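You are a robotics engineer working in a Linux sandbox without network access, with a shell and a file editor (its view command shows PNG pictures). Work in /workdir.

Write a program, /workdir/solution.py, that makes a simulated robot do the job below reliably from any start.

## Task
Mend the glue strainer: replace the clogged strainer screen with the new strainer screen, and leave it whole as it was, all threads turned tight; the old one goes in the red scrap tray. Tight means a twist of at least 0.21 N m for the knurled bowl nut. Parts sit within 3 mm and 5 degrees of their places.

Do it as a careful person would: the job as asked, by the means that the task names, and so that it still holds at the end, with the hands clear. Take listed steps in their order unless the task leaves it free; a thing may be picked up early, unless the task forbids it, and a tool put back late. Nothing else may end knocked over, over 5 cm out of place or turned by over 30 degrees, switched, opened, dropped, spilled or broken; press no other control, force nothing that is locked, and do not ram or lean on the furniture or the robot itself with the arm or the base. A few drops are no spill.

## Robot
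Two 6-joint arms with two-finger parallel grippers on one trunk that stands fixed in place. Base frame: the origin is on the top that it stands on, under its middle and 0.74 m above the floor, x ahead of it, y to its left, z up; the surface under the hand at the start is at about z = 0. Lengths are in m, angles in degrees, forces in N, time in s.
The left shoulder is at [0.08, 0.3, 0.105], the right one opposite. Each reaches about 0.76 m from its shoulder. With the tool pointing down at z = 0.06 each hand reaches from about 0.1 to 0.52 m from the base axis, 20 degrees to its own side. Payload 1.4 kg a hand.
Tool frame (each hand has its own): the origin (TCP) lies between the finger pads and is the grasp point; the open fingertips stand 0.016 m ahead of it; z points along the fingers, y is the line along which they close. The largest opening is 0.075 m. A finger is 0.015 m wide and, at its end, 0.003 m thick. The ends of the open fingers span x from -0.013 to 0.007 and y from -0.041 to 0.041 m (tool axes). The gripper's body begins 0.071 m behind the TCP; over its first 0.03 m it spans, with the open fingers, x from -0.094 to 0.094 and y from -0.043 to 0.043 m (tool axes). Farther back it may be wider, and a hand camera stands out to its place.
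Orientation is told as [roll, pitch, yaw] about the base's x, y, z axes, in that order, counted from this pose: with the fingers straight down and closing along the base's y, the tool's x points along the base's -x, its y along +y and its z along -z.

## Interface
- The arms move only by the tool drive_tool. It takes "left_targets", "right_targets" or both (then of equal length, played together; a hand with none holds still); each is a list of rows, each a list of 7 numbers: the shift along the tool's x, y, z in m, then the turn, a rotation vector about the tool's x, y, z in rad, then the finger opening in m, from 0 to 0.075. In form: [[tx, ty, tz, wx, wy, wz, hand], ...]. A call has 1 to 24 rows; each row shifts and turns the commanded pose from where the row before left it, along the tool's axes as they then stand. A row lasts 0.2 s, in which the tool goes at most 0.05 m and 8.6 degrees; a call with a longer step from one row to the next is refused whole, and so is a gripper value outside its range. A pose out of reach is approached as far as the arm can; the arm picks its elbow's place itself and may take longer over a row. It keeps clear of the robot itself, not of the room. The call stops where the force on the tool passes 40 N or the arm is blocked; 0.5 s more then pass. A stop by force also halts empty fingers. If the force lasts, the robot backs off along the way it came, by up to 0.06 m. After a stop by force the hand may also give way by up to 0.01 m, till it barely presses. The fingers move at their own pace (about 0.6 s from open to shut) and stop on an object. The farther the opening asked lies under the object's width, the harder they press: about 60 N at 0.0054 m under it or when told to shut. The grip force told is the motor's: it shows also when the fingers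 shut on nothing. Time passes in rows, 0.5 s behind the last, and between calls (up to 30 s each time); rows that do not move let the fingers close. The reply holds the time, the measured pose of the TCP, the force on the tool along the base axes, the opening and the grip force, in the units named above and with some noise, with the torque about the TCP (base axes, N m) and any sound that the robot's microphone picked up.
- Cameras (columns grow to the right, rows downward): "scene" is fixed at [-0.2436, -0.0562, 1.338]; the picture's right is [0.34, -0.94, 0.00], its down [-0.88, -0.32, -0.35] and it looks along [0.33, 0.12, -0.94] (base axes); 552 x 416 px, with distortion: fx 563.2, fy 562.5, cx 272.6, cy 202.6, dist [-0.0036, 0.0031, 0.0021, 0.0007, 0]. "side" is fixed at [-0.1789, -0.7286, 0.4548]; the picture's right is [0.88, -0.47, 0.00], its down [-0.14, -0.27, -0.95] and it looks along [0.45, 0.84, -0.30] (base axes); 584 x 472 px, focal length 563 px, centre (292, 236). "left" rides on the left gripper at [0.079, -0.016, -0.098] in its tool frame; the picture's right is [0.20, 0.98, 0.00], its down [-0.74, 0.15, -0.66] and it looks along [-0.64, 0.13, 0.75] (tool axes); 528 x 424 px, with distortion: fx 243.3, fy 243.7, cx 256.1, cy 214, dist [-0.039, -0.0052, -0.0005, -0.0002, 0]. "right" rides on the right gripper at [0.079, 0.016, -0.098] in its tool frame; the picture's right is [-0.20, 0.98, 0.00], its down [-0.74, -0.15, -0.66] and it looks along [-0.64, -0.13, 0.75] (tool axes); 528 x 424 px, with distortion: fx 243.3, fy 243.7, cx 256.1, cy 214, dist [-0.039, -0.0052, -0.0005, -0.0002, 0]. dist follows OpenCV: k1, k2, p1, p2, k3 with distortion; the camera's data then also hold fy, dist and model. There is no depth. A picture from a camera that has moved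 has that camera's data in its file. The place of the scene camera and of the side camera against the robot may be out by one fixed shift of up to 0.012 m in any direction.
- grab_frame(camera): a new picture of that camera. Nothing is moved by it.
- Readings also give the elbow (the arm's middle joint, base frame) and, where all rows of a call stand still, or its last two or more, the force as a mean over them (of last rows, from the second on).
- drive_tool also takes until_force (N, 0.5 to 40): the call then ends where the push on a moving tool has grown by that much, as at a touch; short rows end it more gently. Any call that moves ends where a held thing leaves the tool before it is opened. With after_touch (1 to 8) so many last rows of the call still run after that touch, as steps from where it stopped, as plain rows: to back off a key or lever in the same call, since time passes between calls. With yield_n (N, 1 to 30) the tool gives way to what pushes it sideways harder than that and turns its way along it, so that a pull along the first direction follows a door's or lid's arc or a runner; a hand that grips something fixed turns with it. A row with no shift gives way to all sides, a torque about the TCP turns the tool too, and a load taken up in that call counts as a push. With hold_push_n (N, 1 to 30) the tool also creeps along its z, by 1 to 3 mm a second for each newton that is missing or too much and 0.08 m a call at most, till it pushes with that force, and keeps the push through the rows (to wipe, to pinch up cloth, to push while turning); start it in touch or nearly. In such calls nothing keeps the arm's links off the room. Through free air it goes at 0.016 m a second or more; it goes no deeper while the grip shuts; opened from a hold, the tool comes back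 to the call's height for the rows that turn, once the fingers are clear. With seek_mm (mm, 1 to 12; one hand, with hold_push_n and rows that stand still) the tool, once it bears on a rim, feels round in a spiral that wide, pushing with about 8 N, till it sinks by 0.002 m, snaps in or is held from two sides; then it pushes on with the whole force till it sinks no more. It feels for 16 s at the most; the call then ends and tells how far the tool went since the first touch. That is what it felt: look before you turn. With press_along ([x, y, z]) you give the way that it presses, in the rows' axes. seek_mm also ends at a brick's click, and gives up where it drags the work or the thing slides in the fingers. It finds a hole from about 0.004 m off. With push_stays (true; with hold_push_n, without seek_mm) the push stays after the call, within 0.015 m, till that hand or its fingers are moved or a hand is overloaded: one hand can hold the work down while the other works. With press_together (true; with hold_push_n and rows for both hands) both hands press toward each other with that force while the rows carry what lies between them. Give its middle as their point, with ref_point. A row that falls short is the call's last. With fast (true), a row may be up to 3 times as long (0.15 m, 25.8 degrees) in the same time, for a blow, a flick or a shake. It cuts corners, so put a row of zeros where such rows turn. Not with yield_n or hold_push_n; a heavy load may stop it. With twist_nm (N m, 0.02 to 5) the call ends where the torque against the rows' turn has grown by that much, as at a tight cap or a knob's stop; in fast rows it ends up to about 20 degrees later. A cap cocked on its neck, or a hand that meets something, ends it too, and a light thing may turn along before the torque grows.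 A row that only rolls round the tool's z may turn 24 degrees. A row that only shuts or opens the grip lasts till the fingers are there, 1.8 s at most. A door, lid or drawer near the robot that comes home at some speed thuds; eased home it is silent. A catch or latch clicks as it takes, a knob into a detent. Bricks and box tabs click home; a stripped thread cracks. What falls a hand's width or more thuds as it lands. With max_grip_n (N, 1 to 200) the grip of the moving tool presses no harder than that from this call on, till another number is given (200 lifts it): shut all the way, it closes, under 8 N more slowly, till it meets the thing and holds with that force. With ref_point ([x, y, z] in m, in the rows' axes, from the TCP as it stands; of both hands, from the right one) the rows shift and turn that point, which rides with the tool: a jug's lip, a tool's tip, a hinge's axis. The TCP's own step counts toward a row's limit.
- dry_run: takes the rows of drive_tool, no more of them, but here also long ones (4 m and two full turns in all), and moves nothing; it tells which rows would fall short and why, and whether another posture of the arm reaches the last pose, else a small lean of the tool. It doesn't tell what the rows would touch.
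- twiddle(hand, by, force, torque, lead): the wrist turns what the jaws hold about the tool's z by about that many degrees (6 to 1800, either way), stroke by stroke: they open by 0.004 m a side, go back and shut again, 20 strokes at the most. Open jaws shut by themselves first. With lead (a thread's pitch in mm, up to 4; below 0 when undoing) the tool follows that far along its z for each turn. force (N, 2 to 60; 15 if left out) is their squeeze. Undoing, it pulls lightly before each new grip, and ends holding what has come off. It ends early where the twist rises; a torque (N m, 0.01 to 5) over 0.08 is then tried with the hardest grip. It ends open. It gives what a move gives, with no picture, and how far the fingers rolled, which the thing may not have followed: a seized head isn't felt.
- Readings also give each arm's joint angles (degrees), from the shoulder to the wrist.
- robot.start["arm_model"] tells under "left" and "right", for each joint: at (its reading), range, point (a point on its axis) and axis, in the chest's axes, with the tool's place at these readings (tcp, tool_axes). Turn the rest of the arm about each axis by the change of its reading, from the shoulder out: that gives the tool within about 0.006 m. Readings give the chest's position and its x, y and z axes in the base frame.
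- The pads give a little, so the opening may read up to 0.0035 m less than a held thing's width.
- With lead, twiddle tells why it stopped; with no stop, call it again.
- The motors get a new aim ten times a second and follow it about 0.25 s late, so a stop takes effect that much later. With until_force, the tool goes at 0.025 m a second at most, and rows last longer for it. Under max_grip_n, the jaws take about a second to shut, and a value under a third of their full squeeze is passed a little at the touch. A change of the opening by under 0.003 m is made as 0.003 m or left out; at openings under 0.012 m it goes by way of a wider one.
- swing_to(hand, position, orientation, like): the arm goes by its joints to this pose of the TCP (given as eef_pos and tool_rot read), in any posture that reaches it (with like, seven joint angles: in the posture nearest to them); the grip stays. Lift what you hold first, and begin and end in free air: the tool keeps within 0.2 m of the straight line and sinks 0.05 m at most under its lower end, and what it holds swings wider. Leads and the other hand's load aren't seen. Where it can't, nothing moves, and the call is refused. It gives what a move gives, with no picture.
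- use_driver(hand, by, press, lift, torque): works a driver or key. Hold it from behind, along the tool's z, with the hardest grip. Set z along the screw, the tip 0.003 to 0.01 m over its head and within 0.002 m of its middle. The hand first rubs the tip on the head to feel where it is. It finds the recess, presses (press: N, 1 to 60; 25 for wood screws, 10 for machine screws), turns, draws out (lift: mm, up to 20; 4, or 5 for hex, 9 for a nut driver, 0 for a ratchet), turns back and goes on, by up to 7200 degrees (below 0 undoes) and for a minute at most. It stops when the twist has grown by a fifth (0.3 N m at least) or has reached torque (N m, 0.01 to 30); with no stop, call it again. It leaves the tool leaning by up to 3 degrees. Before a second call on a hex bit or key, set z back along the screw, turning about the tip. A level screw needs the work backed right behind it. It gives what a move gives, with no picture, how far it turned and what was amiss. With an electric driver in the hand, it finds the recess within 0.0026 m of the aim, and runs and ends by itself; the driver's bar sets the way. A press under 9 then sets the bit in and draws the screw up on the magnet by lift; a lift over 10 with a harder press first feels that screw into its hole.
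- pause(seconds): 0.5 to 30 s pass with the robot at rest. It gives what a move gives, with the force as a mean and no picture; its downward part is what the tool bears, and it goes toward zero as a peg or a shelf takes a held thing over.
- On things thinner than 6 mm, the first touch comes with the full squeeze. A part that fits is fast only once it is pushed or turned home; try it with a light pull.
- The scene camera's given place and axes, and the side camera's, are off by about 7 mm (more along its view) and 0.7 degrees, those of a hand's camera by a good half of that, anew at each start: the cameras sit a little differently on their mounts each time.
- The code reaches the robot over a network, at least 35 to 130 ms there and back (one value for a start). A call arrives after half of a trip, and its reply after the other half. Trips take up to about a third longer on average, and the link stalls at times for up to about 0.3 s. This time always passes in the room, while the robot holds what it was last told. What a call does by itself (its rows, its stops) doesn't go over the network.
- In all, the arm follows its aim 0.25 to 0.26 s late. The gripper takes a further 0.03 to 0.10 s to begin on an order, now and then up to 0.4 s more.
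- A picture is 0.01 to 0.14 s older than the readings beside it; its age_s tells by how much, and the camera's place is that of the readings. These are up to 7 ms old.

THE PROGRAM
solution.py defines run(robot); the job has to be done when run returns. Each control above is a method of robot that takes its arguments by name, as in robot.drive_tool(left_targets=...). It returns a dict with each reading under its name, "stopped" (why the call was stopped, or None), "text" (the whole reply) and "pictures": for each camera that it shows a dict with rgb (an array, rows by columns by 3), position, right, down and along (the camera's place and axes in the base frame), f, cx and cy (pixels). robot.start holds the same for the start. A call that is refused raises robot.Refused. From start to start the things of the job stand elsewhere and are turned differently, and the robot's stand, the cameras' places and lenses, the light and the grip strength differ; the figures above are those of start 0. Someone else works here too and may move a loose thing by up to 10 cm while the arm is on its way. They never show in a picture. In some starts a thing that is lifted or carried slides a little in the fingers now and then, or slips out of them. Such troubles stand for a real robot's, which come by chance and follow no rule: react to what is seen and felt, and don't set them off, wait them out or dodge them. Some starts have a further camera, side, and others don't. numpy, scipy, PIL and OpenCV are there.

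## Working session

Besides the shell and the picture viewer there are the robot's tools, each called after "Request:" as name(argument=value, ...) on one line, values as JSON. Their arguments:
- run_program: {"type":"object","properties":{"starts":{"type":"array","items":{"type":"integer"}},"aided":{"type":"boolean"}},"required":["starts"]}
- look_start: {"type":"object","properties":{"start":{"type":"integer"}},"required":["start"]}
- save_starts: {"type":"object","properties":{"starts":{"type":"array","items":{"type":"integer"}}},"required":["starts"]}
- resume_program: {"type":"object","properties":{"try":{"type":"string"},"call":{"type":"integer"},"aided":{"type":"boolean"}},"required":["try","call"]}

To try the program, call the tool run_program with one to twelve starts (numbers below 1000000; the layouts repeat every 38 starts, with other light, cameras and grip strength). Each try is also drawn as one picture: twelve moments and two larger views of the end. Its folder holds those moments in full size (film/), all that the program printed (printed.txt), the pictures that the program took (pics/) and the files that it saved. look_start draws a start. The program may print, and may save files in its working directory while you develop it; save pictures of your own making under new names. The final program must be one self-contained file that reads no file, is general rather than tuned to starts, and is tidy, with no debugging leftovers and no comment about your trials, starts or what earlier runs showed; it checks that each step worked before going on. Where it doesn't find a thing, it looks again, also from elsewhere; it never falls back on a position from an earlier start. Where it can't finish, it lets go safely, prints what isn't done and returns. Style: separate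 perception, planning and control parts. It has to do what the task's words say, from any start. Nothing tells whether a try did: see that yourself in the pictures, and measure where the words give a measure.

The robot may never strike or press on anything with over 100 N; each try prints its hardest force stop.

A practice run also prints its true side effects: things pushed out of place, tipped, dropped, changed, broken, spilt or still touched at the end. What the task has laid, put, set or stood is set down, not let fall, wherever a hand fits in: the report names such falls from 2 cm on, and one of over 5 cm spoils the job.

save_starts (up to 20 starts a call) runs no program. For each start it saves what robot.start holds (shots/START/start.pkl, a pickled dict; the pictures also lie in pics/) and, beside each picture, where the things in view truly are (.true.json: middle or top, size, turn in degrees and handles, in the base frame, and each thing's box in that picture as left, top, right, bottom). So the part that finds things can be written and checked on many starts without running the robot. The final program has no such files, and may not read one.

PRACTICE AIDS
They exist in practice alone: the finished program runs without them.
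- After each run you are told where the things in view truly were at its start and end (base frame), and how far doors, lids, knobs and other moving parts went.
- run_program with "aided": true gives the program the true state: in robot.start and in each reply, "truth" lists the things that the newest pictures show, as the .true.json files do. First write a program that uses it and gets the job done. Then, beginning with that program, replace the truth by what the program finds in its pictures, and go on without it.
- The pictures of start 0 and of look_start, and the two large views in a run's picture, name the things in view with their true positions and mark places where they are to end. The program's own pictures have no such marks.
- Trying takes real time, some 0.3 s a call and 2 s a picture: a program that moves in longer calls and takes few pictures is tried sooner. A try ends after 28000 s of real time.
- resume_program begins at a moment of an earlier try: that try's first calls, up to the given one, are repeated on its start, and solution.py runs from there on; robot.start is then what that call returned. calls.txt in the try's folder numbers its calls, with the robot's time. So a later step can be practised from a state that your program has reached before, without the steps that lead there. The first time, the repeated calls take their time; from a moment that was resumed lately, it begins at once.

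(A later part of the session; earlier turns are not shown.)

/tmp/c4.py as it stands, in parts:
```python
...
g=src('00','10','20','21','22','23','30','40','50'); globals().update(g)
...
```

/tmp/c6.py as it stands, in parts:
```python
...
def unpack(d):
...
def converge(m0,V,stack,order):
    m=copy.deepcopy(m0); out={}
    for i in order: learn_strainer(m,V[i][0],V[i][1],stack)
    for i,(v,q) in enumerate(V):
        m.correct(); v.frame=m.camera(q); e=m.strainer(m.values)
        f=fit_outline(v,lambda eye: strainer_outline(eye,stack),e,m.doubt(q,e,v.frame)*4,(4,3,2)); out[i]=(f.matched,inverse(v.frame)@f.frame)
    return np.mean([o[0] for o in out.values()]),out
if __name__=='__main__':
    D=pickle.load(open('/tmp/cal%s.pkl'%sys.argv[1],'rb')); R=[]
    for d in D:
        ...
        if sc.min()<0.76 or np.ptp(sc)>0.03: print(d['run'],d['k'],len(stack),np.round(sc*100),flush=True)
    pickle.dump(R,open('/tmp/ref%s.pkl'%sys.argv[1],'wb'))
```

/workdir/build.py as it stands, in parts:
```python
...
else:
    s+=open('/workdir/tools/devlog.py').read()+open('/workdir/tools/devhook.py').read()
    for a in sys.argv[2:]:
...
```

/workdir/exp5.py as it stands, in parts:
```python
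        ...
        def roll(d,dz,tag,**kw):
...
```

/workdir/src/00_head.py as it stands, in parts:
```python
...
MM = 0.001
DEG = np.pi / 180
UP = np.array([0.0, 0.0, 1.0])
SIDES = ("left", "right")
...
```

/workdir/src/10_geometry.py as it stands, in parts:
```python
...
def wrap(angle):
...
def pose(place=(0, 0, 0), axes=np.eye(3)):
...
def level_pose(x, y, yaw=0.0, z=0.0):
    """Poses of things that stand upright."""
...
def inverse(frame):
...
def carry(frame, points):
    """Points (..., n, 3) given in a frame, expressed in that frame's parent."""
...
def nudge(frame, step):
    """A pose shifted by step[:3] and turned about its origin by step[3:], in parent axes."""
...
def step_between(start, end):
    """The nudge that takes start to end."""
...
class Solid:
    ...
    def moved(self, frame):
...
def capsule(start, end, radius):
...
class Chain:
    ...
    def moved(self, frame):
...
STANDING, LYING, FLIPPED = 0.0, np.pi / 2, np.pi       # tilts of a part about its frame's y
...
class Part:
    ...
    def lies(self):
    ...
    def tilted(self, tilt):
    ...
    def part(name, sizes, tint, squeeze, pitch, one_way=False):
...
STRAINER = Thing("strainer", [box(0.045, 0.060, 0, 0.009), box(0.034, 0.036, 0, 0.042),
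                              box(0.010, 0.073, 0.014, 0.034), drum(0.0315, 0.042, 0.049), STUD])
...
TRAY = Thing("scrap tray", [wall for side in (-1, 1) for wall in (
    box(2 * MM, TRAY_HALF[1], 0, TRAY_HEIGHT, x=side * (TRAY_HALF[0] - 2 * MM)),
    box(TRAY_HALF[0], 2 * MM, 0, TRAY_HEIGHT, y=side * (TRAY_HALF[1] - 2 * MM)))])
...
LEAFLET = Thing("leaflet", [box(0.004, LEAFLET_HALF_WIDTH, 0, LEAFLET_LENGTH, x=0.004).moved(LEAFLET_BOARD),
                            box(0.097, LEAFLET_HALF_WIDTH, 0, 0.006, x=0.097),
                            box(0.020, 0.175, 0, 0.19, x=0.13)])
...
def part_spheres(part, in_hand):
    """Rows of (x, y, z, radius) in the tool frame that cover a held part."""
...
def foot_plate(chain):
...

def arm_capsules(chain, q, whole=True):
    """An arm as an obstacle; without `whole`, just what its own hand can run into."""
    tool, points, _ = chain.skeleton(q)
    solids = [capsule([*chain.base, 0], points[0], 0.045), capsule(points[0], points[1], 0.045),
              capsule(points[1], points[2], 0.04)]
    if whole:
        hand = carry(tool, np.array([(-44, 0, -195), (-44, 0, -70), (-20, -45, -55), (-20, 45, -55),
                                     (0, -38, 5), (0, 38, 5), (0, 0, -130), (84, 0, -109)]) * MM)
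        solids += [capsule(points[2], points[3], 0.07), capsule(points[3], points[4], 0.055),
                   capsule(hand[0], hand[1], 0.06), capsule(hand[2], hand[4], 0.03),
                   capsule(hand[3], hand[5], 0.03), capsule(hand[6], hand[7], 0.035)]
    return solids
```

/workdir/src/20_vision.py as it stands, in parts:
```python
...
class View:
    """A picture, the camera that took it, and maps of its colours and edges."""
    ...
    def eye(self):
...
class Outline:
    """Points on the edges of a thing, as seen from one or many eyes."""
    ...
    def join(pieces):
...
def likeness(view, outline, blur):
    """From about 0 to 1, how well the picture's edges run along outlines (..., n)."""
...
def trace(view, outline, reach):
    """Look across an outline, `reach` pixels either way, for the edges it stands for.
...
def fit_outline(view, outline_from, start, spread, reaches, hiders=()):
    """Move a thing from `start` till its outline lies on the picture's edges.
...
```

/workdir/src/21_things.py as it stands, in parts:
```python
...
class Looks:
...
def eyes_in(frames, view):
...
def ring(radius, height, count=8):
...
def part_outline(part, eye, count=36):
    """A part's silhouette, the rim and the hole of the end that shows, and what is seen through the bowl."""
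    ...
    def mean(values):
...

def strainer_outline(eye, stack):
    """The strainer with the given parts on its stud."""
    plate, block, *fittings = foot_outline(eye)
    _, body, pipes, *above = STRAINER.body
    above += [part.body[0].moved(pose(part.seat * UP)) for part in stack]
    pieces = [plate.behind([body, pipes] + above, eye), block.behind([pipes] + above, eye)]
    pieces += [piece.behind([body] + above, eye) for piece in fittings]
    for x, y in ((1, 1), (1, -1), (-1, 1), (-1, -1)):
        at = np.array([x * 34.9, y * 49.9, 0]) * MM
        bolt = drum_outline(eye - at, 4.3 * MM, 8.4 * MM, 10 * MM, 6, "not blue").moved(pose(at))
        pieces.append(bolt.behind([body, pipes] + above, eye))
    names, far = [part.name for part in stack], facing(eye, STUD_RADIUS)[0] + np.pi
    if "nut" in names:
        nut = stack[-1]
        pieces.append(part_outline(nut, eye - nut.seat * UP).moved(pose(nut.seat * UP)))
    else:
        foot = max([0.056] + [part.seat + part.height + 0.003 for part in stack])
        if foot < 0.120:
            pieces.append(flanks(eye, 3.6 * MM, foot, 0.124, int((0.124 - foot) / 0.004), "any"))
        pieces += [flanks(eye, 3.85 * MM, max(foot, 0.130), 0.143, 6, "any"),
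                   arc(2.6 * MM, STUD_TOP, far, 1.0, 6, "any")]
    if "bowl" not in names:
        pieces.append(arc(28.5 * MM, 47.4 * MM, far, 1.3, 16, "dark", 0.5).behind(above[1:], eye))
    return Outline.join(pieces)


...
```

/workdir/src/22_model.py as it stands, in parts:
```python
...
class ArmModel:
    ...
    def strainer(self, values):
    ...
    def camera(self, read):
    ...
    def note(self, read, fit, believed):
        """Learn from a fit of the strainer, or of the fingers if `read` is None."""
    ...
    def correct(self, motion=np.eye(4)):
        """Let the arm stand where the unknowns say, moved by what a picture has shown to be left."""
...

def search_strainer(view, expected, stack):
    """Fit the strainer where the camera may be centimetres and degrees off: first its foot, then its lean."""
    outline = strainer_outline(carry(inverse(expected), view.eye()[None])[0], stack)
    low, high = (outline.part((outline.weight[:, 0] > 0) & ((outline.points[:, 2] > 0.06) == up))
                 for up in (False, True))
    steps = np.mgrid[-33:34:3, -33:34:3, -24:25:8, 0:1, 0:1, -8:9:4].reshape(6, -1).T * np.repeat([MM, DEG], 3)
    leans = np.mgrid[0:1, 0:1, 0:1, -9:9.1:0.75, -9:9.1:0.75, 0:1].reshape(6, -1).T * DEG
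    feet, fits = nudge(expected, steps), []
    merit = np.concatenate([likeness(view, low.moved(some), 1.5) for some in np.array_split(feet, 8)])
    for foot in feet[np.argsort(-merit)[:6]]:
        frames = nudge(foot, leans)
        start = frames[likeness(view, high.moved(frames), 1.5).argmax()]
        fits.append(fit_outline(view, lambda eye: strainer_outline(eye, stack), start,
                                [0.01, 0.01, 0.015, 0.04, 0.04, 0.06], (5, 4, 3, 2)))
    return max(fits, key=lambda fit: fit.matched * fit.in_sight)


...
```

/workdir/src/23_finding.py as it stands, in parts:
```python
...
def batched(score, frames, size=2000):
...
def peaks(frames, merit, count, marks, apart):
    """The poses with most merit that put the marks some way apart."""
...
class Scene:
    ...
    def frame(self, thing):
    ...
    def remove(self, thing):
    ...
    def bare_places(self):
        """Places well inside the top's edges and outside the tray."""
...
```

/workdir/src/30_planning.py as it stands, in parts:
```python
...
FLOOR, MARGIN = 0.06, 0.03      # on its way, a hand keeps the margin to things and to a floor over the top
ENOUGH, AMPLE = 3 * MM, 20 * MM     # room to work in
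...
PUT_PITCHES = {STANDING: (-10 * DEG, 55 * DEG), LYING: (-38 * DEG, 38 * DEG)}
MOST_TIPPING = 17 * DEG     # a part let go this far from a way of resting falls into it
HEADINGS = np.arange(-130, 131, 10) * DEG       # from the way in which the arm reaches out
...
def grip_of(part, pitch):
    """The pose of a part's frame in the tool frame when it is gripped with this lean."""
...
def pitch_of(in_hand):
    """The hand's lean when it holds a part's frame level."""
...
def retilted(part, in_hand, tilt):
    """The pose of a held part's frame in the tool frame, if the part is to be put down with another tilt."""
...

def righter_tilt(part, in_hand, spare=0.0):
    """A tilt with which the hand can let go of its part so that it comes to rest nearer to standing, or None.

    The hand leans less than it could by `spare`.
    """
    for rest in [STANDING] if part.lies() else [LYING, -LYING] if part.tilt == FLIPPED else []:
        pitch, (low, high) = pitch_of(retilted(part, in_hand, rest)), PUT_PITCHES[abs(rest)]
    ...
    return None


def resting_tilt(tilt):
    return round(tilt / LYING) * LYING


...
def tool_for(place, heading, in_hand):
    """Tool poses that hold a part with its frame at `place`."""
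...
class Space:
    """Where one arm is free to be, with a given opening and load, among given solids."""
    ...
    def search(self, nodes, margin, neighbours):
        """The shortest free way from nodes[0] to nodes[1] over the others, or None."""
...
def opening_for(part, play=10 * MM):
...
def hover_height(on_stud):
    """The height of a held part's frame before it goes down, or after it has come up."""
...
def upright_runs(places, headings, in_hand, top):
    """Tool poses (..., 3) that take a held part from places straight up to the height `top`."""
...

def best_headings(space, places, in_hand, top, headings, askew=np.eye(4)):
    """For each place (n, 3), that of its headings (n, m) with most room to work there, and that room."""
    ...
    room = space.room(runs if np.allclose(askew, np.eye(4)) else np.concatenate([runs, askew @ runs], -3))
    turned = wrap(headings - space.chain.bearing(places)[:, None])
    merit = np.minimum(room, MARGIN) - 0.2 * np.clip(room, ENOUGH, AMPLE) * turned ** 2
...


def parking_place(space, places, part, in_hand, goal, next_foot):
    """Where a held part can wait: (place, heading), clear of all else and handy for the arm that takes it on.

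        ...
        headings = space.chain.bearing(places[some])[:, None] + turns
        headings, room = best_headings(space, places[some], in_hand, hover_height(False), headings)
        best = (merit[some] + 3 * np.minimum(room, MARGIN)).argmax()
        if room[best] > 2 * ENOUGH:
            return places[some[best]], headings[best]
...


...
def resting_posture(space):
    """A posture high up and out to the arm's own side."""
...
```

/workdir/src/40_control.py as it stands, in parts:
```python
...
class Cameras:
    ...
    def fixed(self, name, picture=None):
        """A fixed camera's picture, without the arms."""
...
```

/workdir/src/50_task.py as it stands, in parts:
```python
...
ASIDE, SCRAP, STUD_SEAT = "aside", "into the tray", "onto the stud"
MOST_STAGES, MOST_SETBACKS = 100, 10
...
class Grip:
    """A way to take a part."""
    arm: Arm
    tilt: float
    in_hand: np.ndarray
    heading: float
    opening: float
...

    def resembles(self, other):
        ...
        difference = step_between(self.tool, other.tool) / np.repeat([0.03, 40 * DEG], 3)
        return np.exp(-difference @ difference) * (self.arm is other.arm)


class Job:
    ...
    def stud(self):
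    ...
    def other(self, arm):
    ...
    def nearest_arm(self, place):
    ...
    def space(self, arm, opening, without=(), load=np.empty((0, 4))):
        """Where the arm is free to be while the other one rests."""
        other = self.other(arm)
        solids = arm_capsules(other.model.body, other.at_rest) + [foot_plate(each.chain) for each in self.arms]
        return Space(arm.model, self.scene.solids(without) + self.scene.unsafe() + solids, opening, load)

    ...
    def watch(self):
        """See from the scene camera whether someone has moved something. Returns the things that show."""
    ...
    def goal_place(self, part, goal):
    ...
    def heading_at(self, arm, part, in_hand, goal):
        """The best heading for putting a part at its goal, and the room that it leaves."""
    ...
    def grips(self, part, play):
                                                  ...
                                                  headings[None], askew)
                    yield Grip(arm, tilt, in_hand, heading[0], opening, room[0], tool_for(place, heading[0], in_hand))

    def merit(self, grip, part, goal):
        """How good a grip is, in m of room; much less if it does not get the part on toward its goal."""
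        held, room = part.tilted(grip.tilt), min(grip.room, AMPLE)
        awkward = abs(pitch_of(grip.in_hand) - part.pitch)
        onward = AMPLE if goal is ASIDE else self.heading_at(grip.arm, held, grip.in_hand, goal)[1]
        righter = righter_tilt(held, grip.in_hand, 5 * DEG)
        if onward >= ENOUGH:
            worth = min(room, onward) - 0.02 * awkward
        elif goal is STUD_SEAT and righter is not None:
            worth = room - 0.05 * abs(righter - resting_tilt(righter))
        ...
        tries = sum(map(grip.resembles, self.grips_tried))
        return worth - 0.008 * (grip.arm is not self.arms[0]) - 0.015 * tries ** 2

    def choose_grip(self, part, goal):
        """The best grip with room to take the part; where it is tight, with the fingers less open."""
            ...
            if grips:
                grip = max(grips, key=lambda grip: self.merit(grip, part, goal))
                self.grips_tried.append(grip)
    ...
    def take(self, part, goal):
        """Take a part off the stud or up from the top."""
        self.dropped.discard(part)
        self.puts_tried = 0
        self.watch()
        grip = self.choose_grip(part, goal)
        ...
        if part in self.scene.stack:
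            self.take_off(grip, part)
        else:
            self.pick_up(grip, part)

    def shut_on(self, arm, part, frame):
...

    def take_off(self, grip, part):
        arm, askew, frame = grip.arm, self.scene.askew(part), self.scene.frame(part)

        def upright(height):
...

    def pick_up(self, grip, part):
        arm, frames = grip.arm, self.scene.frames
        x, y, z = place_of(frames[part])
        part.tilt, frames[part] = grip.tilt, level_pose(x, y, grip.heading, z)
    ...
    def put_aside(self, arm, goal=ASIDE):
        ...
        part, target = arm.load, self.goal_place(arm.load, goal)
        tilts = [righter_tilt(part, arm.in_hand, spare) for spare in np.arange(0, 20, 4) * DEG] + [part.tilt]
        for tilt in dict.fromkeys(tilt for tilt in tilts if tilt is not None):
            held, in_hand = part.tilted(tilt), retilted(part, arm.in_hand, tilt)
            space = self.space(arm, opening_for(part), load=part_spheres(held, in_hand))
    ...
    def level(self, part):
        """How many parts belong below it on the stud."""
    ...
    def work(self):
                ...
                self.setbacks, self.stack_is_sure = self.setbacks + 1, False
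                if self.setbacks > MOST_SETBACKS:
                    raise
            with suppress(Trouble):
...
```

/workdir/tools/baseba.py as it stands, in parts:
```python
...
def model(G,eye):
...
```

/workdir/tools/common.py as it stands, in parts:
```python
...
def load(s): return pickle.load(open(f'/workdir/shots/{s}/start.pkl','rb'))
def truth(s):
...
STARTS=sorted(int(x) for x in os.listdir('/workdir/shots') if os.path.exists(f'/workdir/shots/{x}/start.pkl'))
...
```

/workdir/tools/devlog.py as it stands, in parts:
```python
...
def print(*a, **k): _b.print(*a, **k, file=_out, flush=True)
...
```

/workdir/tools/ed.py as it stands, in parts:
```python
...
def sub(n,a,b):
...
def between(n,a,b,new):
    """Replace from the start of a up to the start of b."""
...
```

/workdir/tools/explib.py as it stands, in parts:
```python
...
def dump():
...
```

```bash
cd /workdir && export OMP_NUM_THREADS=1; cat > /tmp/c7.py <<'EOF'
exec(open('/tmp/c6.py').read().split("if __name__")[0])
if len(sys.argv)>3: exec(open(sys.argv[3]).read(),g); globals().update({k:g[k] for k in ('search_strainer','strainer_outline')})
D=pickle.load(open('/tmp/cal%s.pkl'%sys.argv[1],'rb')); R=pickle.load(open('/tmp/ref%s.pkl'%sys.argv[1],'rb')); out=[]
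P=np.array([[0,0,0],[0,0,0.14]])
for j,(d,ref) in enumerate(zip(D,R)):
    m,V,stack=unpack(d)
    for i,(v,q) in enumerate(V):
        v.frame=m.camera(q); e=m.strainer(m.values); t=time.time()
        f=search_strainer(v,e,stack); true=v.frame@ref[i][1]
        out.append((d['run'],d['k'],len(stack),i,j,f.matched,ref[i][0],np.linalg.norm(carry(f.frame,P)-carry(true,P),axis=1).max()*1e3,step_between(e,true)/np.repeat([MM,DEG],3),time.time()-t))
pickle.dump(out,open('/tmp/res_%s_%s.pkl'%(sys.argv[2],sys.argv[1]),'wb'))
EOF
cat > /tmp/c8.py <<'EOF'
import pickle,sys,numpy as np
np.set_printoptions(precision=1,suppress=True,linewidth=200)
O=[(h,)+o for h in '01' for o in pickle.load(open(f'/tmp/res_{sys.argv[1]}_{h}.pkl','rb'))]
for nut in (True,False):
    S=[o for o in O if (o[3]==5)==nut]; e=np.array([o[8] for o in S]); m=np.array([o[6] for o in S])
    print('nut' if nut else 'no nut',len(S),'err pct',np.percentile(e,[50,90]),'>5mm',(e>5).sum(),'of these matched>0.58:',((e>5)&(m>0.58)).sum(),'>0.72:',((e>5)&(m>0.72)).sum(),'good but <0.72:',((e<5)&(m<0.72)).sum(),'time %.2f'%np.mean([o[10] for o in S]))
s=np.array([o[9] for o in O]); print('offsets sd',s.std(0),'mean',s.mean(0),'max',np.abs(s).max(0))
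if len(sys.argv)>2:
    for o in O:
        if o[8]>5: print(*o[:6],'%.2f ref %.2f err %.0f'%o[6:9],o[9])
EOF
time (python /tmp/c7.py 0 base & python /tmp/c7.py 1 base; wait); python /tmp/c8.py base v | head -70
```

```text
nut 516 err pct [0.1 0.6] >5mm 6 of these matched>0.58: 2 >0.72: 0 good but <0.72: 2 time 0.54
no nut 144 err pct [ 1.9 11.2] >5mm 50 of these matched>0.58: 48 >0.72: 38 good but <0.72: 2 time 0.49
offsets sd [ 7.4 13.2  5.2  1.9  1.6  2.1] mean [-0.4  0.5  2.8  0.   0.7 -0.3] max [31.6 48.4 30.9  6.6  5.3  6.4]
0 025_start95 1 4 0 0 0.53 ref 0.83 err 29 [-4.4  7.6 13.5  1.9  3.2 -1.8]
0 025_start95 1 4 1 0 0.71 ref 0.88 err 13 [-6.9  6.1  9.4  1.   2.2 -2.1]
0 025_start95 1 4 2 0 0.77 ref 0.86 err 6 [-6.4 10.1  9.3  2.2  2.6 -2.2]
0 025_start95 1 4 3 0 0.79 ref 0.82 err 15 [-13.    3.7   6.9   1.1   3.7  -1.3]
0 025_start95 1 4 4 0 0.40 ref 0.57 err 40 [-7.4  9.1 11.5  2.2  4.3 -0.9]
0 025_start94 1 2 0 2 0.76 ref 0.78 err 10 [ 1.5 16.6 15.8  2.3 -2.4  0.2]
0 018_start16 1 2 0 3 0.76 ref 0.76 err 11 [-3.  -4.4  3.3  0.5  3.7 -4.2]
0 018_start16 1 2 5 3 0.77 ref 0.82 err 6 [ -7.8 -11.    1.8  -0.3   3.4  -4.5]
0 018_start9 1 2 0 5 0.74 ref 0.72 err 7 [ 6.8 32.7 24.   3.4 -2.  -0.3]
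0 018_start9 1 2 1 5 0.61 ref 0.80 err 33 [-2.5 33.7 15.1  3.7 -0.4  0.5]
0 018_start9 1 2 5 5 0.86 ref 0.87 err 8 [ 3.8 40.  21.5  4.7 -1.1 -0.3]
0 025_start90 1 0 0 8 0.83 ref 0.85 err 6 [ 9.7  6.5  8.2  0.2 -4.8  3.5]
0 025_start100 1 4 0 12 0.71 ref 0.71 err 5 [-0.3 12.2 12.2  1.9  0.1 -0.4]
0 025_start100 1 4 1 12 0.68 ref 0.84 err 8 [-6.4 13.4  8.   1.7  0.1 -0.3]
0 025_start100 1 4 2 12 0.73 ref 0.86 err 9 [-2.9 14.   5.7  1.8 -0.   0.1]
0 025_start100 1 4 3 12 0.72 ref 0.86 err 11 [-4.9 14.2  7.4  1.9 -0.1 -0.3]
0 025_start89 1 2 0 13 0.73 ref 0.72 err 9 [-3.4 -2.4 -0.3 -0.5  0.2  1.9]
0 025_start89 1 2 5 13 0.71 ref 0.77 err 6 [ 2.5 -4.1  2.1 -0.3  0.1  1.4]
0 017_start0 1 0 3 19 0.85 ref 0.84 err 7 [ 1.9 -4.8  1.7 -0.2  0.1  1.1]
0 019_start6 0 5 5 26 0.63 ref 0.81 err 14 [ 1.8 10.6  4.   2.  -0.3  2.1]
0 020_start32 0 5 0 27 0.57 ref 0.88 err 29 [-7.1  5.2 -4.4  0.9  3.  -1.6]
0 025_start97 1 4 0 29 0.79 ref 0.80 err 8 [-15.6  30.5  20.1   4.1  -0.    0.7]
0 025_start97 1 4 2 29 0.74 ref 0.86 err 13 [-13.3  28.4  12.    3.9   0.9  -0.3]
0 025_start97 1 4 3 29 0.80 ref 0.94 err 12 [-16.8  28.5  10.5   4.2   1.5   0.4]
0 023_start79 1 0 5 32 0.82 ref 0.85 err 7 [21.3 10.6 10.4  1.2 -3.4  4.8]
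0 025_start99 1 1 0 37 0.79 ref 0.77 err 9 [ 2.7  1.4  7.5  0.8  1.7 -2.2]
0 025_start99 1 1 1 37 0.66 ref 0.85 err 14 [ 0.1  5.6  6.1  1.1  0.5 -2.4]
0 025_start99 1 1 2 37 0.83 ref 0.88 err 7 [-4.   2.6  7.1  0.7  1.  -2.3]
0 025_start99 1 1 5 37 0.89 ref 0.92 err 8 [-2.6 -0.1  6.6  0.2  1.7 -2.4]
0 020_start23 1 2 0 38 0.83 ref 0.82 err 10 [ 3.3  0.2  5.8  0.8  1.7 -2.8]
0 018_start21 0 5 2 45 0.60 ref 0.94 err 18 [ 6.5 12.   3.6  1.5 -0.2  1.6]
1 023_start81 1 3 0 2 0.80 ref 0.79 err 13 [-7.2 -8.7 -7.9 -1.4  0.5  3.3]
1 023_start81 1 3 4 2 0.74 ref 0.83 err 5 [  0.1 -10.8  -0.1  -0.9   1.1   2.4]
1 025_start92 1 0 3 3 0.85 ref 0.86 err 6 [-7.4 -1.9  6.6  0.6  3.  -4. ]
1 025_start91 1 2 0 5 0.78 ref 0.79 err 11 [ 7.1 -0.6  0.6 -0.7 -1.   0.6]
1 023_start88 0 5 0 9 0.54 ref 0.87 err 24 [-3.1 12.4 -2.6  1.4  2.  -1.7]
1 023_start80 1 3 3 13 0.91 ref 0.90 err 6 [-14.2  35.2  18.6   5.1   0.8  -6.4]
1 023_start80 1 3 4 13 0.80 ref 0.75 err 12 [-14.2  39.6  30.9   6.5   3.   -5.4]
1 020_start35 0 5 0 16 0.49 ref 0.85 err 29 [-8.4 13.9 -2.7  1.7  3.5 -1.4]
1 025_start93 1 2 0 17 0.69 ref 0.66 err 11 [-5.2 -6.3 -6.1 -1.4  1.   3. ]
1 025_start93 1 2 4 17 0.84 ref 0.89 err 8 [-2.5 -1.2  1.8  0.6  1.2  2.9]
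1 025_start93 1 2 5 17 0.78 ref 0.76 err 7 [ -0.2 -13.4  -7.6  -3.    1.1   2.6]
1 025_start98 1 2 5 22 0.88 ref 0.89 err 5 [-8.1 24.8 14.7  4.   0.6  1.5]
1 025_start96 1 4 0 34 0.83 ref 0.85 err 7 [ 3.3 13.1 -4.9  2.3  0.1 -3.9]
1 025_start96 1 4 1 34 0.80 ref 0.83 err 10 [ 8.7 16.6 -3.2  3.5  0.2 -4.4]
1 025_start96 1 4 2 34 0.72 ref 0.85 err 8 [15.2 15.7 -5.5  2.6 -1.3 -3.8]
1 025_start96 1 4 3 34 0.84 ref 0.89 err 9 [15.3 13.3  4.   2.5 -0.3 -4.4]
1 025_start96 1 4 4 34 0.78 ref 0.97 err 12 [ 4.6 16.8  0.6  3.   0.3 -4.5]
1 025_start96 1 4 5 34 0.71 ref 0.82 err 6 [14.1  9.6  1.2  2.2 -0.8 -4.2]
1 021_start5 1 4 0 37 0.84 ref 0.79 err 5 [-5.6 -9.1 -6.7 -1.1  1.2  2.8]
1 021_start5 1 4 2 37 0.77 ref 0.87 err 11 [  5.5 -12.2  -0.4  -1.8   1.8   2.6]
1 021_start5 1 4 3 37 0.76 ref 0.93 err 11 [-0.9 -3.5  2.2  0.6  1.6  2.2]
1 021_start5 1 4 4 37 0.81 ref 0.89 err 18 [ 0.2 -6.8 -1.1 -1.4  1.3  2.9]
1 023_start78 1 2 0 42 0.85 ref 0.82 err 5 [-0.5  4.8  7.4  0.9 -0.5  1.7]
1 023_start78 1 2 2 42 0.64 ref 0.90 err 19 [-0.7  5.4  4.4  0.8  0.4  2.5]
1 017_start9 0 5 0 50 0.57 ref 0.88 err 31 [11.5  1.7  2.6 -0.5 -1.6 -2.6]
real	2m58.211s
user	5m15.781s
sys	0m31.357s
```

```bash
cd /workdir && export OMP_NUM_THREADS=1; cat > /tmp/s1.py <<'EOF'
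def rough_outline(eye, stack):
    return Outline.join([strainer_outline(eye, stack)] + [part_outline(part, eye - part.seat * UP).moved(pose(part.seat * UP)) for part in stack[-1:] if part.name != 'nut'])

def search_strainer(view, expected, stack):
    outline = rough_outline(carry(inverse(expected), view.eye()[None])[0], stack)
    low, high = (outline.part((outline.weight[:, 0] > 0) & ((outline.points[:, 2] > 0.06) == up))
                 for up in (False, True))
    steps = np.mgrid[-33:34:3, -45:46:3, -24:25:8, 0:1, 0:1, -8:9:4].reshape(6, -1).T * np.repeat([MM, DEG], 3)
    leans = np.mgrid[0:1, 0:1, 0:1, -9:9.1:0.75, -9:9.1:0.75, 0:1].reshape(6, -1).T * DEG
    feet, fits = nudge(expected, steps), []
    merit = batched(lambda some: likeness(view, low.moved(some), 1.5), feet)
    for foot in peaks(feet, merit, 8, ring(0.06, 0, 4), 7 * MM):
        frames = nudge(foot, leans)
        start = frames[likeness(view, high.moved(frames), 1.5).argmax()]
        fits.append(fit_outline(view, lambda eye: rough_outline(eye, stack), start,
                                [0.01, 0.01, 0.015, 0.04, 0.04, 0.06], (6, 5, 4, 3, 2)))
    return max(fits, key=lambda fit: fit.matched * fit.in_sight)
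EOF
time (python /tmp/c7.py 0 s1 /tmp/s1.py & python /tmp/c7.py 1 s1 /tmp/s1.py; wait); python /tmp/c8.py s1 v | head -50
```

```text
nut 516 err pct [0.1 0.6] >5mm 3 of these matched>0.58: 0 >0.72: 0 good but <0.72: 2 time 0.87
no nut 144 err pct [1.2 3.2] >5mm 6 of these matched>0.58: 6 >0.72: 6 good but <0.72: 5 time 0.89
offsets sd [ 7.4 13.2  5.2  1.9  1.6  2.1] mean [-0.4  0.5  2.8  0.   0.7 -0.3] max [31.6 48.4 30.9  6.6  5.3  6.4]
0 025_start90 1 0 0 8 0.84 ref 0.85 err 5 [ 9.7  6.5  8.2  0.2 -4.8  3.5]
0 025_start90 1 0 4 8 0.81 ref 0.83 err 5 [12.5 20.1 20.7  1.3 -3.6  3.4]
0 023_start76 1 0 2 11 0.77 ref 0.79 err 6 [-1.4 -2.2  3.8  0.   0.5  1.2]
0 025_start97 1 4 0 29 0.73 ref 0.80 err 6 [-15.6  30.5  20.1   4.1  -0.    0.7]
1 025_start92 1 0 3 3 0.84 ref 0.86 err 7 [-7.4 -1.9  6.6  0.6  3.  -4. ]
1 023_start88 0 5 0 9 0.54 ref 0.87 err 18 [-3.1 12.4 -2.6  1.4  2.  -1.7]
1 023_start80 1 3 5 13 0.77 ref 0.88 err 6 [-29.6  30.6  14.5   6.2   3.2  -5.6]
1 020_start35 0 5 0 16 0.48 ref 0.85 err 29 [-8.4 13.9 -2.7  1.7  3.5 -1.4]
1 017_start9 0 5 0 50 0.57 ref 0.88 err 31 [11.5  1.7  2.6 -0.5 -1.6 -2.6]
real	4m53.559s
user	8m48.948s
sys	0m38.382s
```

```bash
cd /workdir && export OMP_NUM_THREADS=1; cp -r src old/src_025; cat tools/ed.py; cat > /tmp/e1.py <<'EOF'
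import sys; sys.path.insert(0,'/workdir/tools')
from ed import *
s=open('/workdir/src/22_model.py').read()
i=s.index('def search_strainer')
s=s[:i]+'''def search_strainer(view, expected, doubt, stack):
    """Fit the strainer where the camera may be centimetres and degrees off: first its foot, then its lean.

    The uppermost part on the stud helps to tell the lean, though it has some play.
    """
    def outline_from(eye):
        loose = [seated_outline(part, eye) for part in stack[-1:] if part.name != "nut"]
        return Outline.join([strainer_outline(eye, stack)] + loose)

    outline = outline_from(eyes_in(expected, view))
    low, high = (outline.part((outline.weight[:, 0] > 0) & ((outline.points[:, 2] > 0.06) == up))
                 for up in (False, True))
    steps = np.mgrid[-33:34:3, -45:46:3, -24:25:8, 0:1, 0:1, -8:9:4].reshape(6, -1).T * np.repeat([MM, DEG], 3)
    leans = np.mgrid[0:1, 0:1, 0:1, -9:9.1:0.75, -9:9.1:0.75, 0:1].reshape(6, -1).T * DEG
    feet, fits = nudge(expected, steps), [fit_outline(view, outline_from, expected, doubt, (6, 4, 3, 2))]
    merit = batched(lambda some: likeness(view, low.moved(some), 1.5), feet)
    for foot in peaks(feet, merit, 8, ring(0.06, 0, 4), 7 * MM):
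        frames = nudge(foot, leans)
        start = frames[likeness(view, high.moved(frames), 1.5).argmax()]
        fits.append(fit_outline(view, outline_from, start, [0.01, 0.01, 0.015, 0.04, 0.04, 0.06], (6, 5, 4, 3, 2)))
    return max(fits, key=lambda fit: fit.matched * fit.in_sight)


def learn_strainer(model, view, read, stack):
    """Improve the model from a hand's picture of the strainer. Returns whether the picture showed it."""
    model.correct()
    view.frame, expected = model.camera(read), model.strainer(model.values)
    doubt = model.doubt(read, expected, view.frame)
    if np.trace(doubt[:3, :3]) > (3 * MM) ** 2:
        fit, needed = search_strainer(view, expected, doubt, stack), 0.68
    else:
        fit, needed = fit_outline(view, lambda eye: strainer_outline(eye, stack), expected, doubt, (6, 4, 3, 2)), 0.58
    LOG('strainer', fit=fit, expected=expected)
    if fit.matched < needed or fit.in_sight < 0.4:
        return False
    model.note(read, fit, view.frame)
    seen_from = model.strainer(model.values) @ inverse(fit.frame) @ view.frame
    model.correct(seen_from @ inverse(model.camera(read)))
    view.frame = seen_from
    return True


'''
open('/workdir/src/22_model.py','w').write(s)
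sub('21','''        nut = stack[-1]
        pieces.append(part_outline(nut, eye - nut.seat * UP).moved(pose(nut.seat * UP)))
''','''        pieces.append(seated_outline(stack[-1], eye))
''')
sub('21','''def strainer_outline(eye, stack):''','''def seated_outline(part, eye):
    """A part on the stud, in the strainer's frame."""
    return part_outline(part, eye - part.seat * UP).moved(pose(part.seat * UP))


def strainer_outline(eye, stack):''')
EOF
python /tmp/e1.py; cat > /tmp/c9.py <<'EOF'
exec(open('/tmp/c6.py').read().split("if __name__")[0])
D=pickle.load(open('/tmp/cal%s.pkl'%sys.argv[1],'rb')); R=pickle.load(open('/tmp/ref%s.pkl'%sys.argv[1],'rb')); P=np.array([[0,0,0],[0,0,0.14]]); E=[]
for d,ref in zip(D,R):
    m,V,stack=unpack(d); sc=[]; er=[]
    for s in (range(6) if d['k'] else (0,2,5)):
        a,o=converge(m,V,stack,np.roll(np.arange(6),-s)); sc.append(a); er.append(np.median([np.linalg.norm(carry(o[i][1],P)-carry(ref[i][1],P),axis=1).max()*1e3 for i in range(6)]))
    sc=np.array(sc); E+=er
    if sc.min()<0.76 or np.ptp(sc)>0.03 or max(er)>2: print(d['run'],d['k'],len(stack),np.round(sc*100),np.round(er,1),flush=True)
print(len(E),np.percentile(E,[50,90,99,100]))
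EOF
time (python /tmp/c9.py 0 & python /tmp/c9.py 1; wait)
```

```text
import glob
def sub(n,a,b):
    f=glob.glob('/workdir/src/'+n+'*')[0]; s=open(f).read(); assert s.count(a)==1,(f,a[:80],s.count(a)); open(f,'w').write(s.replace(a,b))
def between(n,a,b,new):
    """Replace from the start of a up to the start of b."""
    f=glob.glob('/workdir/src/'+n+'*')[0]; s=open(f).read(); assert s.count(a)==1,(f,a[:80],s.count(a))
    i=s.index(a); j=len(s) if b is None else s.index(b,i+1); open(f,'w').write(s[:i]+new+s[j:])
023_start80 1 3 [86. 86. 85. 86. 85. 86.] [1.5 1.8 1.8 2.1 1.9 1.8]
195 [0.1 0.4 1.8 2.1]
207 [0.1 0.4 1.  1.6]
real	7m41.308s
user	13m42.514s
sys	0m53.119s
```

```bash
cd /workdir && export OMP_NUM_THREADS=1; cat > /tmp/e2.py <<'EOF'
import sys; sys.path.insert(0,'/workdir/tools')
from ed import *
# foot guard
sub('10','''def arm_capsules(''','''def foot_guard(chain):
    """What the robot keeps its hands out of, round an arm's foot."""
    x, y = chain.base
    return capsule((x, y - 0.062, 0.025), (x, y + 0.062, 0.025), 0.060)


def arm_capsules(''')
sub('50','[foot_plate(each.chain) for each in self.arms]','[foot_guard(each.chain) for each in self.arms]')
# tilts
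between('30','def righter_tilt','def resting_tilt','''def put_tilts(part, in_hand, spares):
    """The tilts with which the hand can let go of its part so that it comes to rest, the nearest to standing first.

    The hand leans less than it could by each of the spares.
    """
    for rest in (STANDING, LYING, -LYING):
        pitch, (low, high) = pitch_of(retilted(part, in_hand, rest)), PUT_PITCHES[abs(rest)]
        shorts = pitch - np.clip(pitch, low + spares, high - spares)
        yield from rest + shorts[np.abs(shorts) < MOST_TIPPING]


''')
sub('50','''        righter = righter_tilt(held, grip.in_hand, 5 * DEG)
''','''        righter = next(put_tilts(held, grip.in_hand, np.array([5 * DEG])), held.tilt)
''')
sub('50','''        elif goal is STUD_SEAT and righter is not None:''','''        elif goal is STUD_SEAT and abs(resting_tilt(righter)) < abs(held.tilt):''')
sub('50','''        tilts = [righter_tilt(part, arm.in_hand, spare) for spare in np.arange(0, 20, 4) * DEG] + [part.tilt]
        for tilt in dict.fromkeys(tilt for tilt in tilts if tilt is not None):
''','''        tilts = dict.fromkeys([part.tilt, *put_tilts(part, arm.in_hand, np.arange(0, 20, 4) * DEG)])
        for tilt in sorted(tilts, key=lambda tilt: abs(resting_tilt(tilt))):
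''')
# look-ahead
sub('30','''def best_headings(space, places, in_hand, top, headings, askew=np.eye(4)):''','''def best_headings(space, places, in_hand, top, headings, askew=np.eye(4), most=np.inf):''')
sub('30','''    turned = wrap(headings''','''    room, turned = np.minimum(room, most), wrap(headings''')
sub('30','''def parking_place(''','''def righting_room(space, places, part, headings):
    """The room to take a part, laid down at places (n, 3) with headings (n, m), so that it can be stood up."""
    runs = upright_runs(places[:, None], headings + np.pi * (part.tilt < 0),
                        grip_of(part.tilted(LYING), RIGHTING_PITCH), hover_height(False))
    return Space(space.model, space.solids, opening_for(part)).room(runs)


def parking_place(''')
sub('30','''        headings, room = best_headings(space, places[some], in_hand, hover_height(False), headings)
        best = (merit[some] + 3 * np.minimum(room, MARGIN)).argmax()
''','''        most = np.maximum(righting_room(space, places[some], part, headings), 3 * ENOUGH) if part.lies() else np.inf
        headings, room = best_headings(space, places[some], in_hand, hover_height(False), headings, most=most)
        best = (merit[some] + 3 * np.minimum(room, MARGIN)).argmax()
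''')
sub('30','''MOST_TIPPING = ''','''RIGHTING_PITCH = -40 * DEG
MOST_TIPPING = ''')
# grips tried
sub('50','''    arm: Arm
    tilt: float
    in_hand''','''    arm: Arm
    part: Part
    tilt: float
    in_hand''')
sub('50','''* (self.arm is other.arm)''','''* (self.arm is other.arm and self.part is other.part)''')
sub('50','''                    yield Grip(arm, tilt, in_hand, heading[0], opening, room[0], tool_for(place, heading[0], in_hand))
''','''                    tool = tool_for(place, heading[0], in_hand)
                    yield Grip(arm, part, tilt, in_hand, heading[0], opening, room[0], tool)
''')
sub('50','''- 0.015 * tries ** 2''','''- 0.005 * tries ** 3''')
sub('50','''    def merit(self, grip, part, goal):''','''    def merit(self, grip, goal):''')
sub('50','''held, room = part.tilted(grip.tilt), min(grip.room, AMPLE)
        awkward = abs(pitch_of(grip.in_hand) - part.pitch)''','''held, room = grip.part.tilted(grip.tilt), min(grip.room, AMPLE)
        awkward = abs(pitch_of(grip.in_hand) - held.pitch)''')
sub('50','''max(grips, key=lambda grip: self.merit(grip, part, goal))''','''max(grips, key=partial(self.merit, goal=goal))''')
sub('50','''        self.dropped.discard(part)
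        self.puts_tried = 0
        self.watch()''','''        self.watch()''')
sub('50','''            self.take_off(grip, part)
        else:
            self.pick_up(grip, part)
''','''            self.take_off(grip)
        else:
            self.pick_up(grip)
        self.dropped.discard(part)
        self.puts_tried = 0
''')
sub('50','''    def take_off(self, grip, part):
        arm, askew, frame = grip.arm, self.scene.askew(part), self.scene.frame(part)
''','''    def take_off(self, grip):
        arm, part = grip.arm, grip.part
        askew, frame = self.scene.askew(part), self.scene.frame(part)
''')
sub('50','''    def pick_up(self, grip, part):
        arm, frames = grip.arm, self.scene.frames
''','''    def pick_up(self, grip):
        arm, part, frames = grip.arm, grip.part, self.scene.frames
''')
sub('50','''                if self.setbacks > MOST_SETBACKS:
''','''                if self.setbacks > MOST_SETBACKS // 2:
                    self.dropped.clear()
                if self.setbacks > MOST_SETBACKS:
''')
EOF
python /tmp/e2.py; grep -n "righter_tilt\|foot_plate" src/*; sed -n 1,60p tools/fake.py
```

```text
src/10_geometry.py:317:def foot_plate(chain):
src/40_control.py:149:                for solid in arm_capsules(arm.model.body, arm.joints(), arm is not viewer) + [foot_plate(arm.chain)]]
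import sys; sys.path.insert(0,'/workdir/tools')
from common import *
from scipy.spatial.transform import Rotation
class Fake:
    class Refused(Exception): pass
    def __init__(s,n,g):
        s.g=g; s.start=load(n); s.start['truth']=list(truth(n).values()); s.r=dict(s.start); s.rows=0; s.calls=0
        s.c={h:g['Chain'](s.start,h) for h in('left','right')}; s.q={h:s.c[h].zero.copy() for h in s.c}; s.T={h:s.c[h].forward(s.q[h]) for h in s.c}
    def drive_tool(s,left_targets=None,right_targets=None,**k):
        g=s.g; s.r=dict(s.r); s.calls+=1
        for h,rows in(('left',left_targets),('right',right_targets)):
            for r in rows or []:
                assert np.linalg.norm(r[:3])<=.05 and (np.linalg.norm(r[3:6])<=.15), r
                s.T[h]=s.T[h]@g['pose'](r[:3],g['turn'](r[3:6])); s.q[h]=s.c[h].solve(s.T[h],s.q[h]); s.r[h+'_opening']=r[6]; s.rows+=1
            s.r[h+'_eef_pos']=s.T[h][:3,3]; s.r[h+'_tool_rot']=Rotation.from_matrix(s.T[h][:3,:3]@g['FINGERS_DOWN']).as_euler('xyz',degrees=True); s.r[h+'_joint angles']=np.insert(np.degrees(s.q[h]),2,0)
        return s.r
    def grab_frame(s,camera): return {'pictures':{}}
if __name__=='__main__':
    import time; os.chdir('/tmp'); 
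    for n in map(int,sys.argv[1:]):
        g=src('solution.py'); t=time.time(); f=Fake(n,g); g['run'](f); print(n,time.time()-t,f.rows,f.calls,open('out.txt').read().count('no route'))
```

```bash
cd /workdir && export OMP_NUM_THREADS=1; cat > /tmp/p1.py <<'EOF'
import sys; sys.path.insert(0,'/workdir/tools')
from common import *
import time
def loadsrc(d):
    g={}
    for f in sorted(glob.glob(f'/workdir/{d}/*.py')): exec(compile(open(f).read(),f,'exec'),g)
    g['LOG']=lambda *a,**k: None
    return g
g=loadsrc(sys.argv[1]); globals().update(g); out={}
for s in [s for s in STARTS if s<38]:
    st=load(s)
    class R: start=st
    job=Job(R()); sc=job.scene; views=[[job.cameras.fixed(n,st['pictures'][n])] for n in job.cameras.fixed_names]
    job.search(LEAFLET,views+[[View(st['pictures'][h]) for h in SIDES]]); job.search(STRAINER,views)
    T=truth(s)
    if 'red scrap tray' not in T or 'new strainer screen' not in T or STRAINER not in sc.frames: print(s,'skip'); continue
    sc.frames[TRAY]=level_pose(*T['red scrap tray']['centre'][:2],0.0); job.search(TRAY,views)
    sc.frames[sc.new_screen]=level_pose(*T['new strainer screen']['centre'][:2],0.0)
    near=job.nearest_arm(job.stud()); job.arms=[near,job.other(near)]
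    for a in job.arms: a.at_rest=resting_posture(job.space(a,0.075))
    row=[]
    for part in sc.stack[::-1]+[sc.new_screen]:
        goal=SCRAP if part is job.old_screen else STUD_SEAT if part is sc.new_screen else ASIDE
        gr=job.choose_grip(part,goal); job.grips_tried=[]; sc.remove(part); txt='%s%d/%d'%(gr.arm.side[0].upper() if gr.arm is not near else '',round(pitch_of(gr.in_hand)/DEG),gr.room*1e3)
        if goal is ASIDE:
            sp=job.space(gr.arm,opening_for(part),load=part_spheres(part,gr.in_hand)); f=parking_place(sp,sc.bare_places(),part,gr.in_hand,job.goal_place(part,goal),near.chain.base)
            sc.frames[part]=level_pose(*f[0][:2],f[1]); txt+='@%d,%d'%tuple(f[0][:2]*100)
        else: txt+='>%d'%(job.heading_at(gr.arm,part,gr.in_hand,goal)[1]*1e3)
        row.append(txt)
    for part in job.wanted[1:]:
        sc.stack=job.wanted[:job.level(part)]; gr=job.choose_grip(part,STUD_SEAT); job.grips_tried=[]; sc.frames.pop(part)
        row.append('%s%d/%d>%d'%(gr.arm.side[0].upper() if gr.arm is not near else '',round(pitch_of(gr.in_hand)/DEG),gr.room*1e3,job.heading_at(gr.arm,part,gr.in_hand,STUD_SEAT)[1]*1e3))
    print(s,*row,flush=True)
EOF
ls old/src_021; (python /tmp/p1.py old/src_021 > /tmp/p_old.txt 2>&1 & python /tmp/p1.py src > /tmp/p_new.txt 2>&1; wait); cat /tmp/p_new.txt | cut -c1-170; echo; cut -d' ' -f1,6,7 /tmp/p_old.txt | tr '\n' '|'
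```

```text
00_head.py
10_geometry.py
20_vision.py
21_things.py
22_model.py
23_finding.py
30_planning.py
40_control.py
50_task.py
0 10/20@30,15 10/18@21,0 30/19@30,27 10/20@30,39 25/21>27 R45/6>-1000 10/38>20 30/29>19 10/31>18 10/31>20
1 10/20@23,0 10/18@12,-1 30/19@27,43 10/20@18,52 25/21>27 25/20>21 10/36>20 30/33>19 10/36>18 10/31>20
2 10/19@23,0 10/18@29,13 30/19@24,48 10/20@12,-1 25/21>27 35/14>22 10/30>20 30/35>19 10/36>18 10/31>19
3 10/21@25,10 10/18@27,0 25/25@30,40 10/24@21,50 20/22>27 20/18>22 10/34>24 25/32>25 10/39>18 10/39>21
4 10/19@23,0 10/18@27,44 30/18@18,53 10/20@30,54 25/21>27 25/25>21 10/49>20 30/35>18 10/34>18 10/31>19
5 10/21@30,3 10/18@29,12 25/30@27,45 10/24@18,52 20/22>32 20/18>22 10/35>24 25/32>30 10/31>18 10/40>21
6 10/21@26,-18 10/18@11,8 25/33@35,-31 10/24@35,-43 15/20>19 15/18>20 10/41>24 25/41>33 10/29>18 10/33>21
7 10/19@14,-1 10/18@23,49 30/19@12,55 10/20@32,54 25/21>27 25/46>21 10/38>20 30/30>19 10/37>18 10/46>19
9 10/20@16,53 10/18@28,-1 25/18@27,58 10/21@10,62 25/22>31 25/21>22 10/62>21 25/49>18 10/38>18 10/35>20
10 10/19@30,23 10/18@32,5 30/19@29,41 10/20@21,51 25/21>29 25/24>21 10/39>20 30/33>19 10/33>18 10/34>19
11 10/19@12,-1 10/18@29,40 30/19@21,51 10/20@38,46 25/21>27 25/27>21 10/51>20 30/37>19 10/34>18 10/33>19
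12 10/21@29,14 10/18@29,5 25/33@32,29 10/24@44,29 20/22>29 20/9>22 10/36>24 25/31>33 10/30>18 10/39>21
13 10/20@15,-1 10/18@29,18 30/19@29,40 10/20@21,51 25/21>27 25/36>21 10/38>20 30/33>19 10/31>18 10/38>20
14 10/21@29,0 10/18@29,8 25/30@30,40 10/24@11,-7 30/23>22 20/41>22 10/35>24 25/34>30 10/32>18 10/31>21
15 10/19@32,36 10/18@27,45 30/18@42,41 10/20@18,53 25/21>30 25/32>21 10/37>20 30/59>18 10/39>18 10/41>19
16 10/19@23,0 10/18@29,18 30/18@27,45 10/20@30,8 25/21>27 25/20>21 10/41>20 30/30>18 10/34>18 10/31>19
17 10/21@27,15 10/18@29,2 25/33@32,27 10/24@44,27 20/22>31 R25/18>23 10/32>24 25/31>33 10/34>18 10/35>21
18 10/20@27,45 10/18@18,52 30/19@38,49 10/20@27,57 25/21>28 25/48>21 10/49>20 30/43>19 10/36>18 10/39>20
19 10/20@18,-1 10/18@29,40 30/19@21,51 10/20@33,51 25/21>27 25/25>21 10/49>20 30/37>19 10/34>18 10/31>20
20 10/21@35,-31 10/18@11,9 25/33@36,-43 10/24@27,-50 20/22>18 20/26>22 10/36>24 25/62>33 10/29>18 10/43>21
21 10/19@23,0 10/18@12,0 30/19@21,51 10/20@29,6 25/21>27 35/20>22 10/31>20 30/37>19 10/35>18 10/31>19
22 10/21@31,32 10/18@28,43 25/24@42,37 10/24@21,50 20/22>32 30/18>23 10/35>24 25/64>24 10/37>18 10/35>21
23 10/21@18,52 10/18@29,54 25/30@11,61 10/24@23,61 20/22>28 20/23>22 10/42>24 25/54>30 10/45>18 10/35>21
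24 10/21@23,-4 10/18@29,17 25/30@32,32 10/24@27,44 30/23>22 20/26>22 10/37>24 25/32>30 10/36>18 10/37>21
25 10/19@30,37 10/18@26,46 30/19@42,40 10/20@17,54 25/21>32 25/20>21 10/40>20 30/41>19 10/37>18 10/36>19
26 10/21@29,18 10/18@38,23 25/33@32,33 10/24@44,32 20/22>30 20/13>22 10/39>24 25/33>33 10/46>18 10/35>21
27 10/21@29,-14 10/18@29,-4 25/33@35,-29 10/24@35,-41 15/20>18 20/28>22 10/40>24 25/41>33 10/33>18 10/40>21
28 10/21@29,3 10/18@30,21 25/33@41,26 10/24@32,33 20/22>31 20/29>22 10/34>24 25/34>33 10/32>18 10/42>21
29 10/21@27,16 10/18@29,4 25/33@29,41 10/24@41,41 20/22>32 25/22>23 10/34>24 25/29>33 10/32>18 10/34>21
30 10/20@27,2 10/18@30,38 30/19@24,48 10/20@41,39 25/21>27 25/28>21 10/36>20 30/36>19 10/36>18 10/43>20
31 10/20@24,48 10/18@35,46 30/19@14,54 10/20@30,57 25/21>24 25/23>21 10/56>20 30/33>19 10/40>18 10/37>20
32 10/21@23,-4 10/18@12,-6 25/30@32,28 10/24@29,11 30/23>23 20/21>22 10/31>24 25/31>30 10/46>18 10/41>21
33 10/20@27,45 10/18@18,52 30/19@38,49 10/20@27,57 25/21>27 25/30>21 10/49>20 30/46>19 10/36>18 10/39>20
34 10/21@27,-16 10/18@29,-7 25/33@35,-43 10/24@23,-49 15/20>12 20/27>22 10/36>24 25/56>33 10/30>18 10/33>21
35 10/21@31,34 10/18@27,44 25/24@42,38 10/24@19,52 20/22>30 20/27>22 10/37>24 25/61>24 10/36>18 10/36>21
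36 10/20@14,-1 10/18@27,45 30/19@18,52 10/20@38,48 25/21>27 25/24>21 10/51>20 30/35>19 10/39>18 10/44>20
37 10/20@14,-1 10/18@30,37 30/19@24,48 10/20@41,36 25/21>27 25/20>21 10/36>20 30/35>19 10/35>18 10/45>20

0 20/20>22 R35/7>23|1 20/20>21 20/39>20|2 20/20>22 35/20>23|3 20/22>27 20/18>22|4 20/20>22 20/24>20|5 20/22>32 20/18>22|6 20/22>26 20/28>22|7 20/20>21 20/29>20|9 20/21>31 20/30>21|10 20/20>29 20/26>20|11 20/20>21 20/27>20|12 20/22>29 20/24>22|13 20/20>22 20/37>20|14 30/23>22 20/41>22|15 20/20>30 20/32>20|16 20/20>22 20/25>20|17 20/22>31 R25/18>23|18 20/20>23 20/48>20|19 20/20>21 20/25>20|20 20/22>27 20/33>22|21 20/20>22 30/19>23|22 20/22>32 30/18>23|23 20/22>28 20/31>22|24 30/23>22 20/26>22|25 20/20>32 20/26>20|26 20/22>30 20/13>22|27 20/22>24 20/28>22|28 20/22>31 20/29>22|29 20/22>32 25/22>23|30 20/20>21 20/28>20|31 20/20>31 25/23>23|32 30/23>23 20/21>22|33 20/20>22 20/33>20|34 20/22>21 20/27>22|35 20/22>30 20/27>22|36 20/20>22 20/25>20|37 20/20>22 20/19>20|
```

```bash
cd /workdir && export OMP_NUM_THREADS=1; python build.py dev tools/x_drop.py "_D.update(chance=0.35,most=3)" && python -c "import ast;ast.parse(open('solution.py').read())"
```

```text
2667 lines
```

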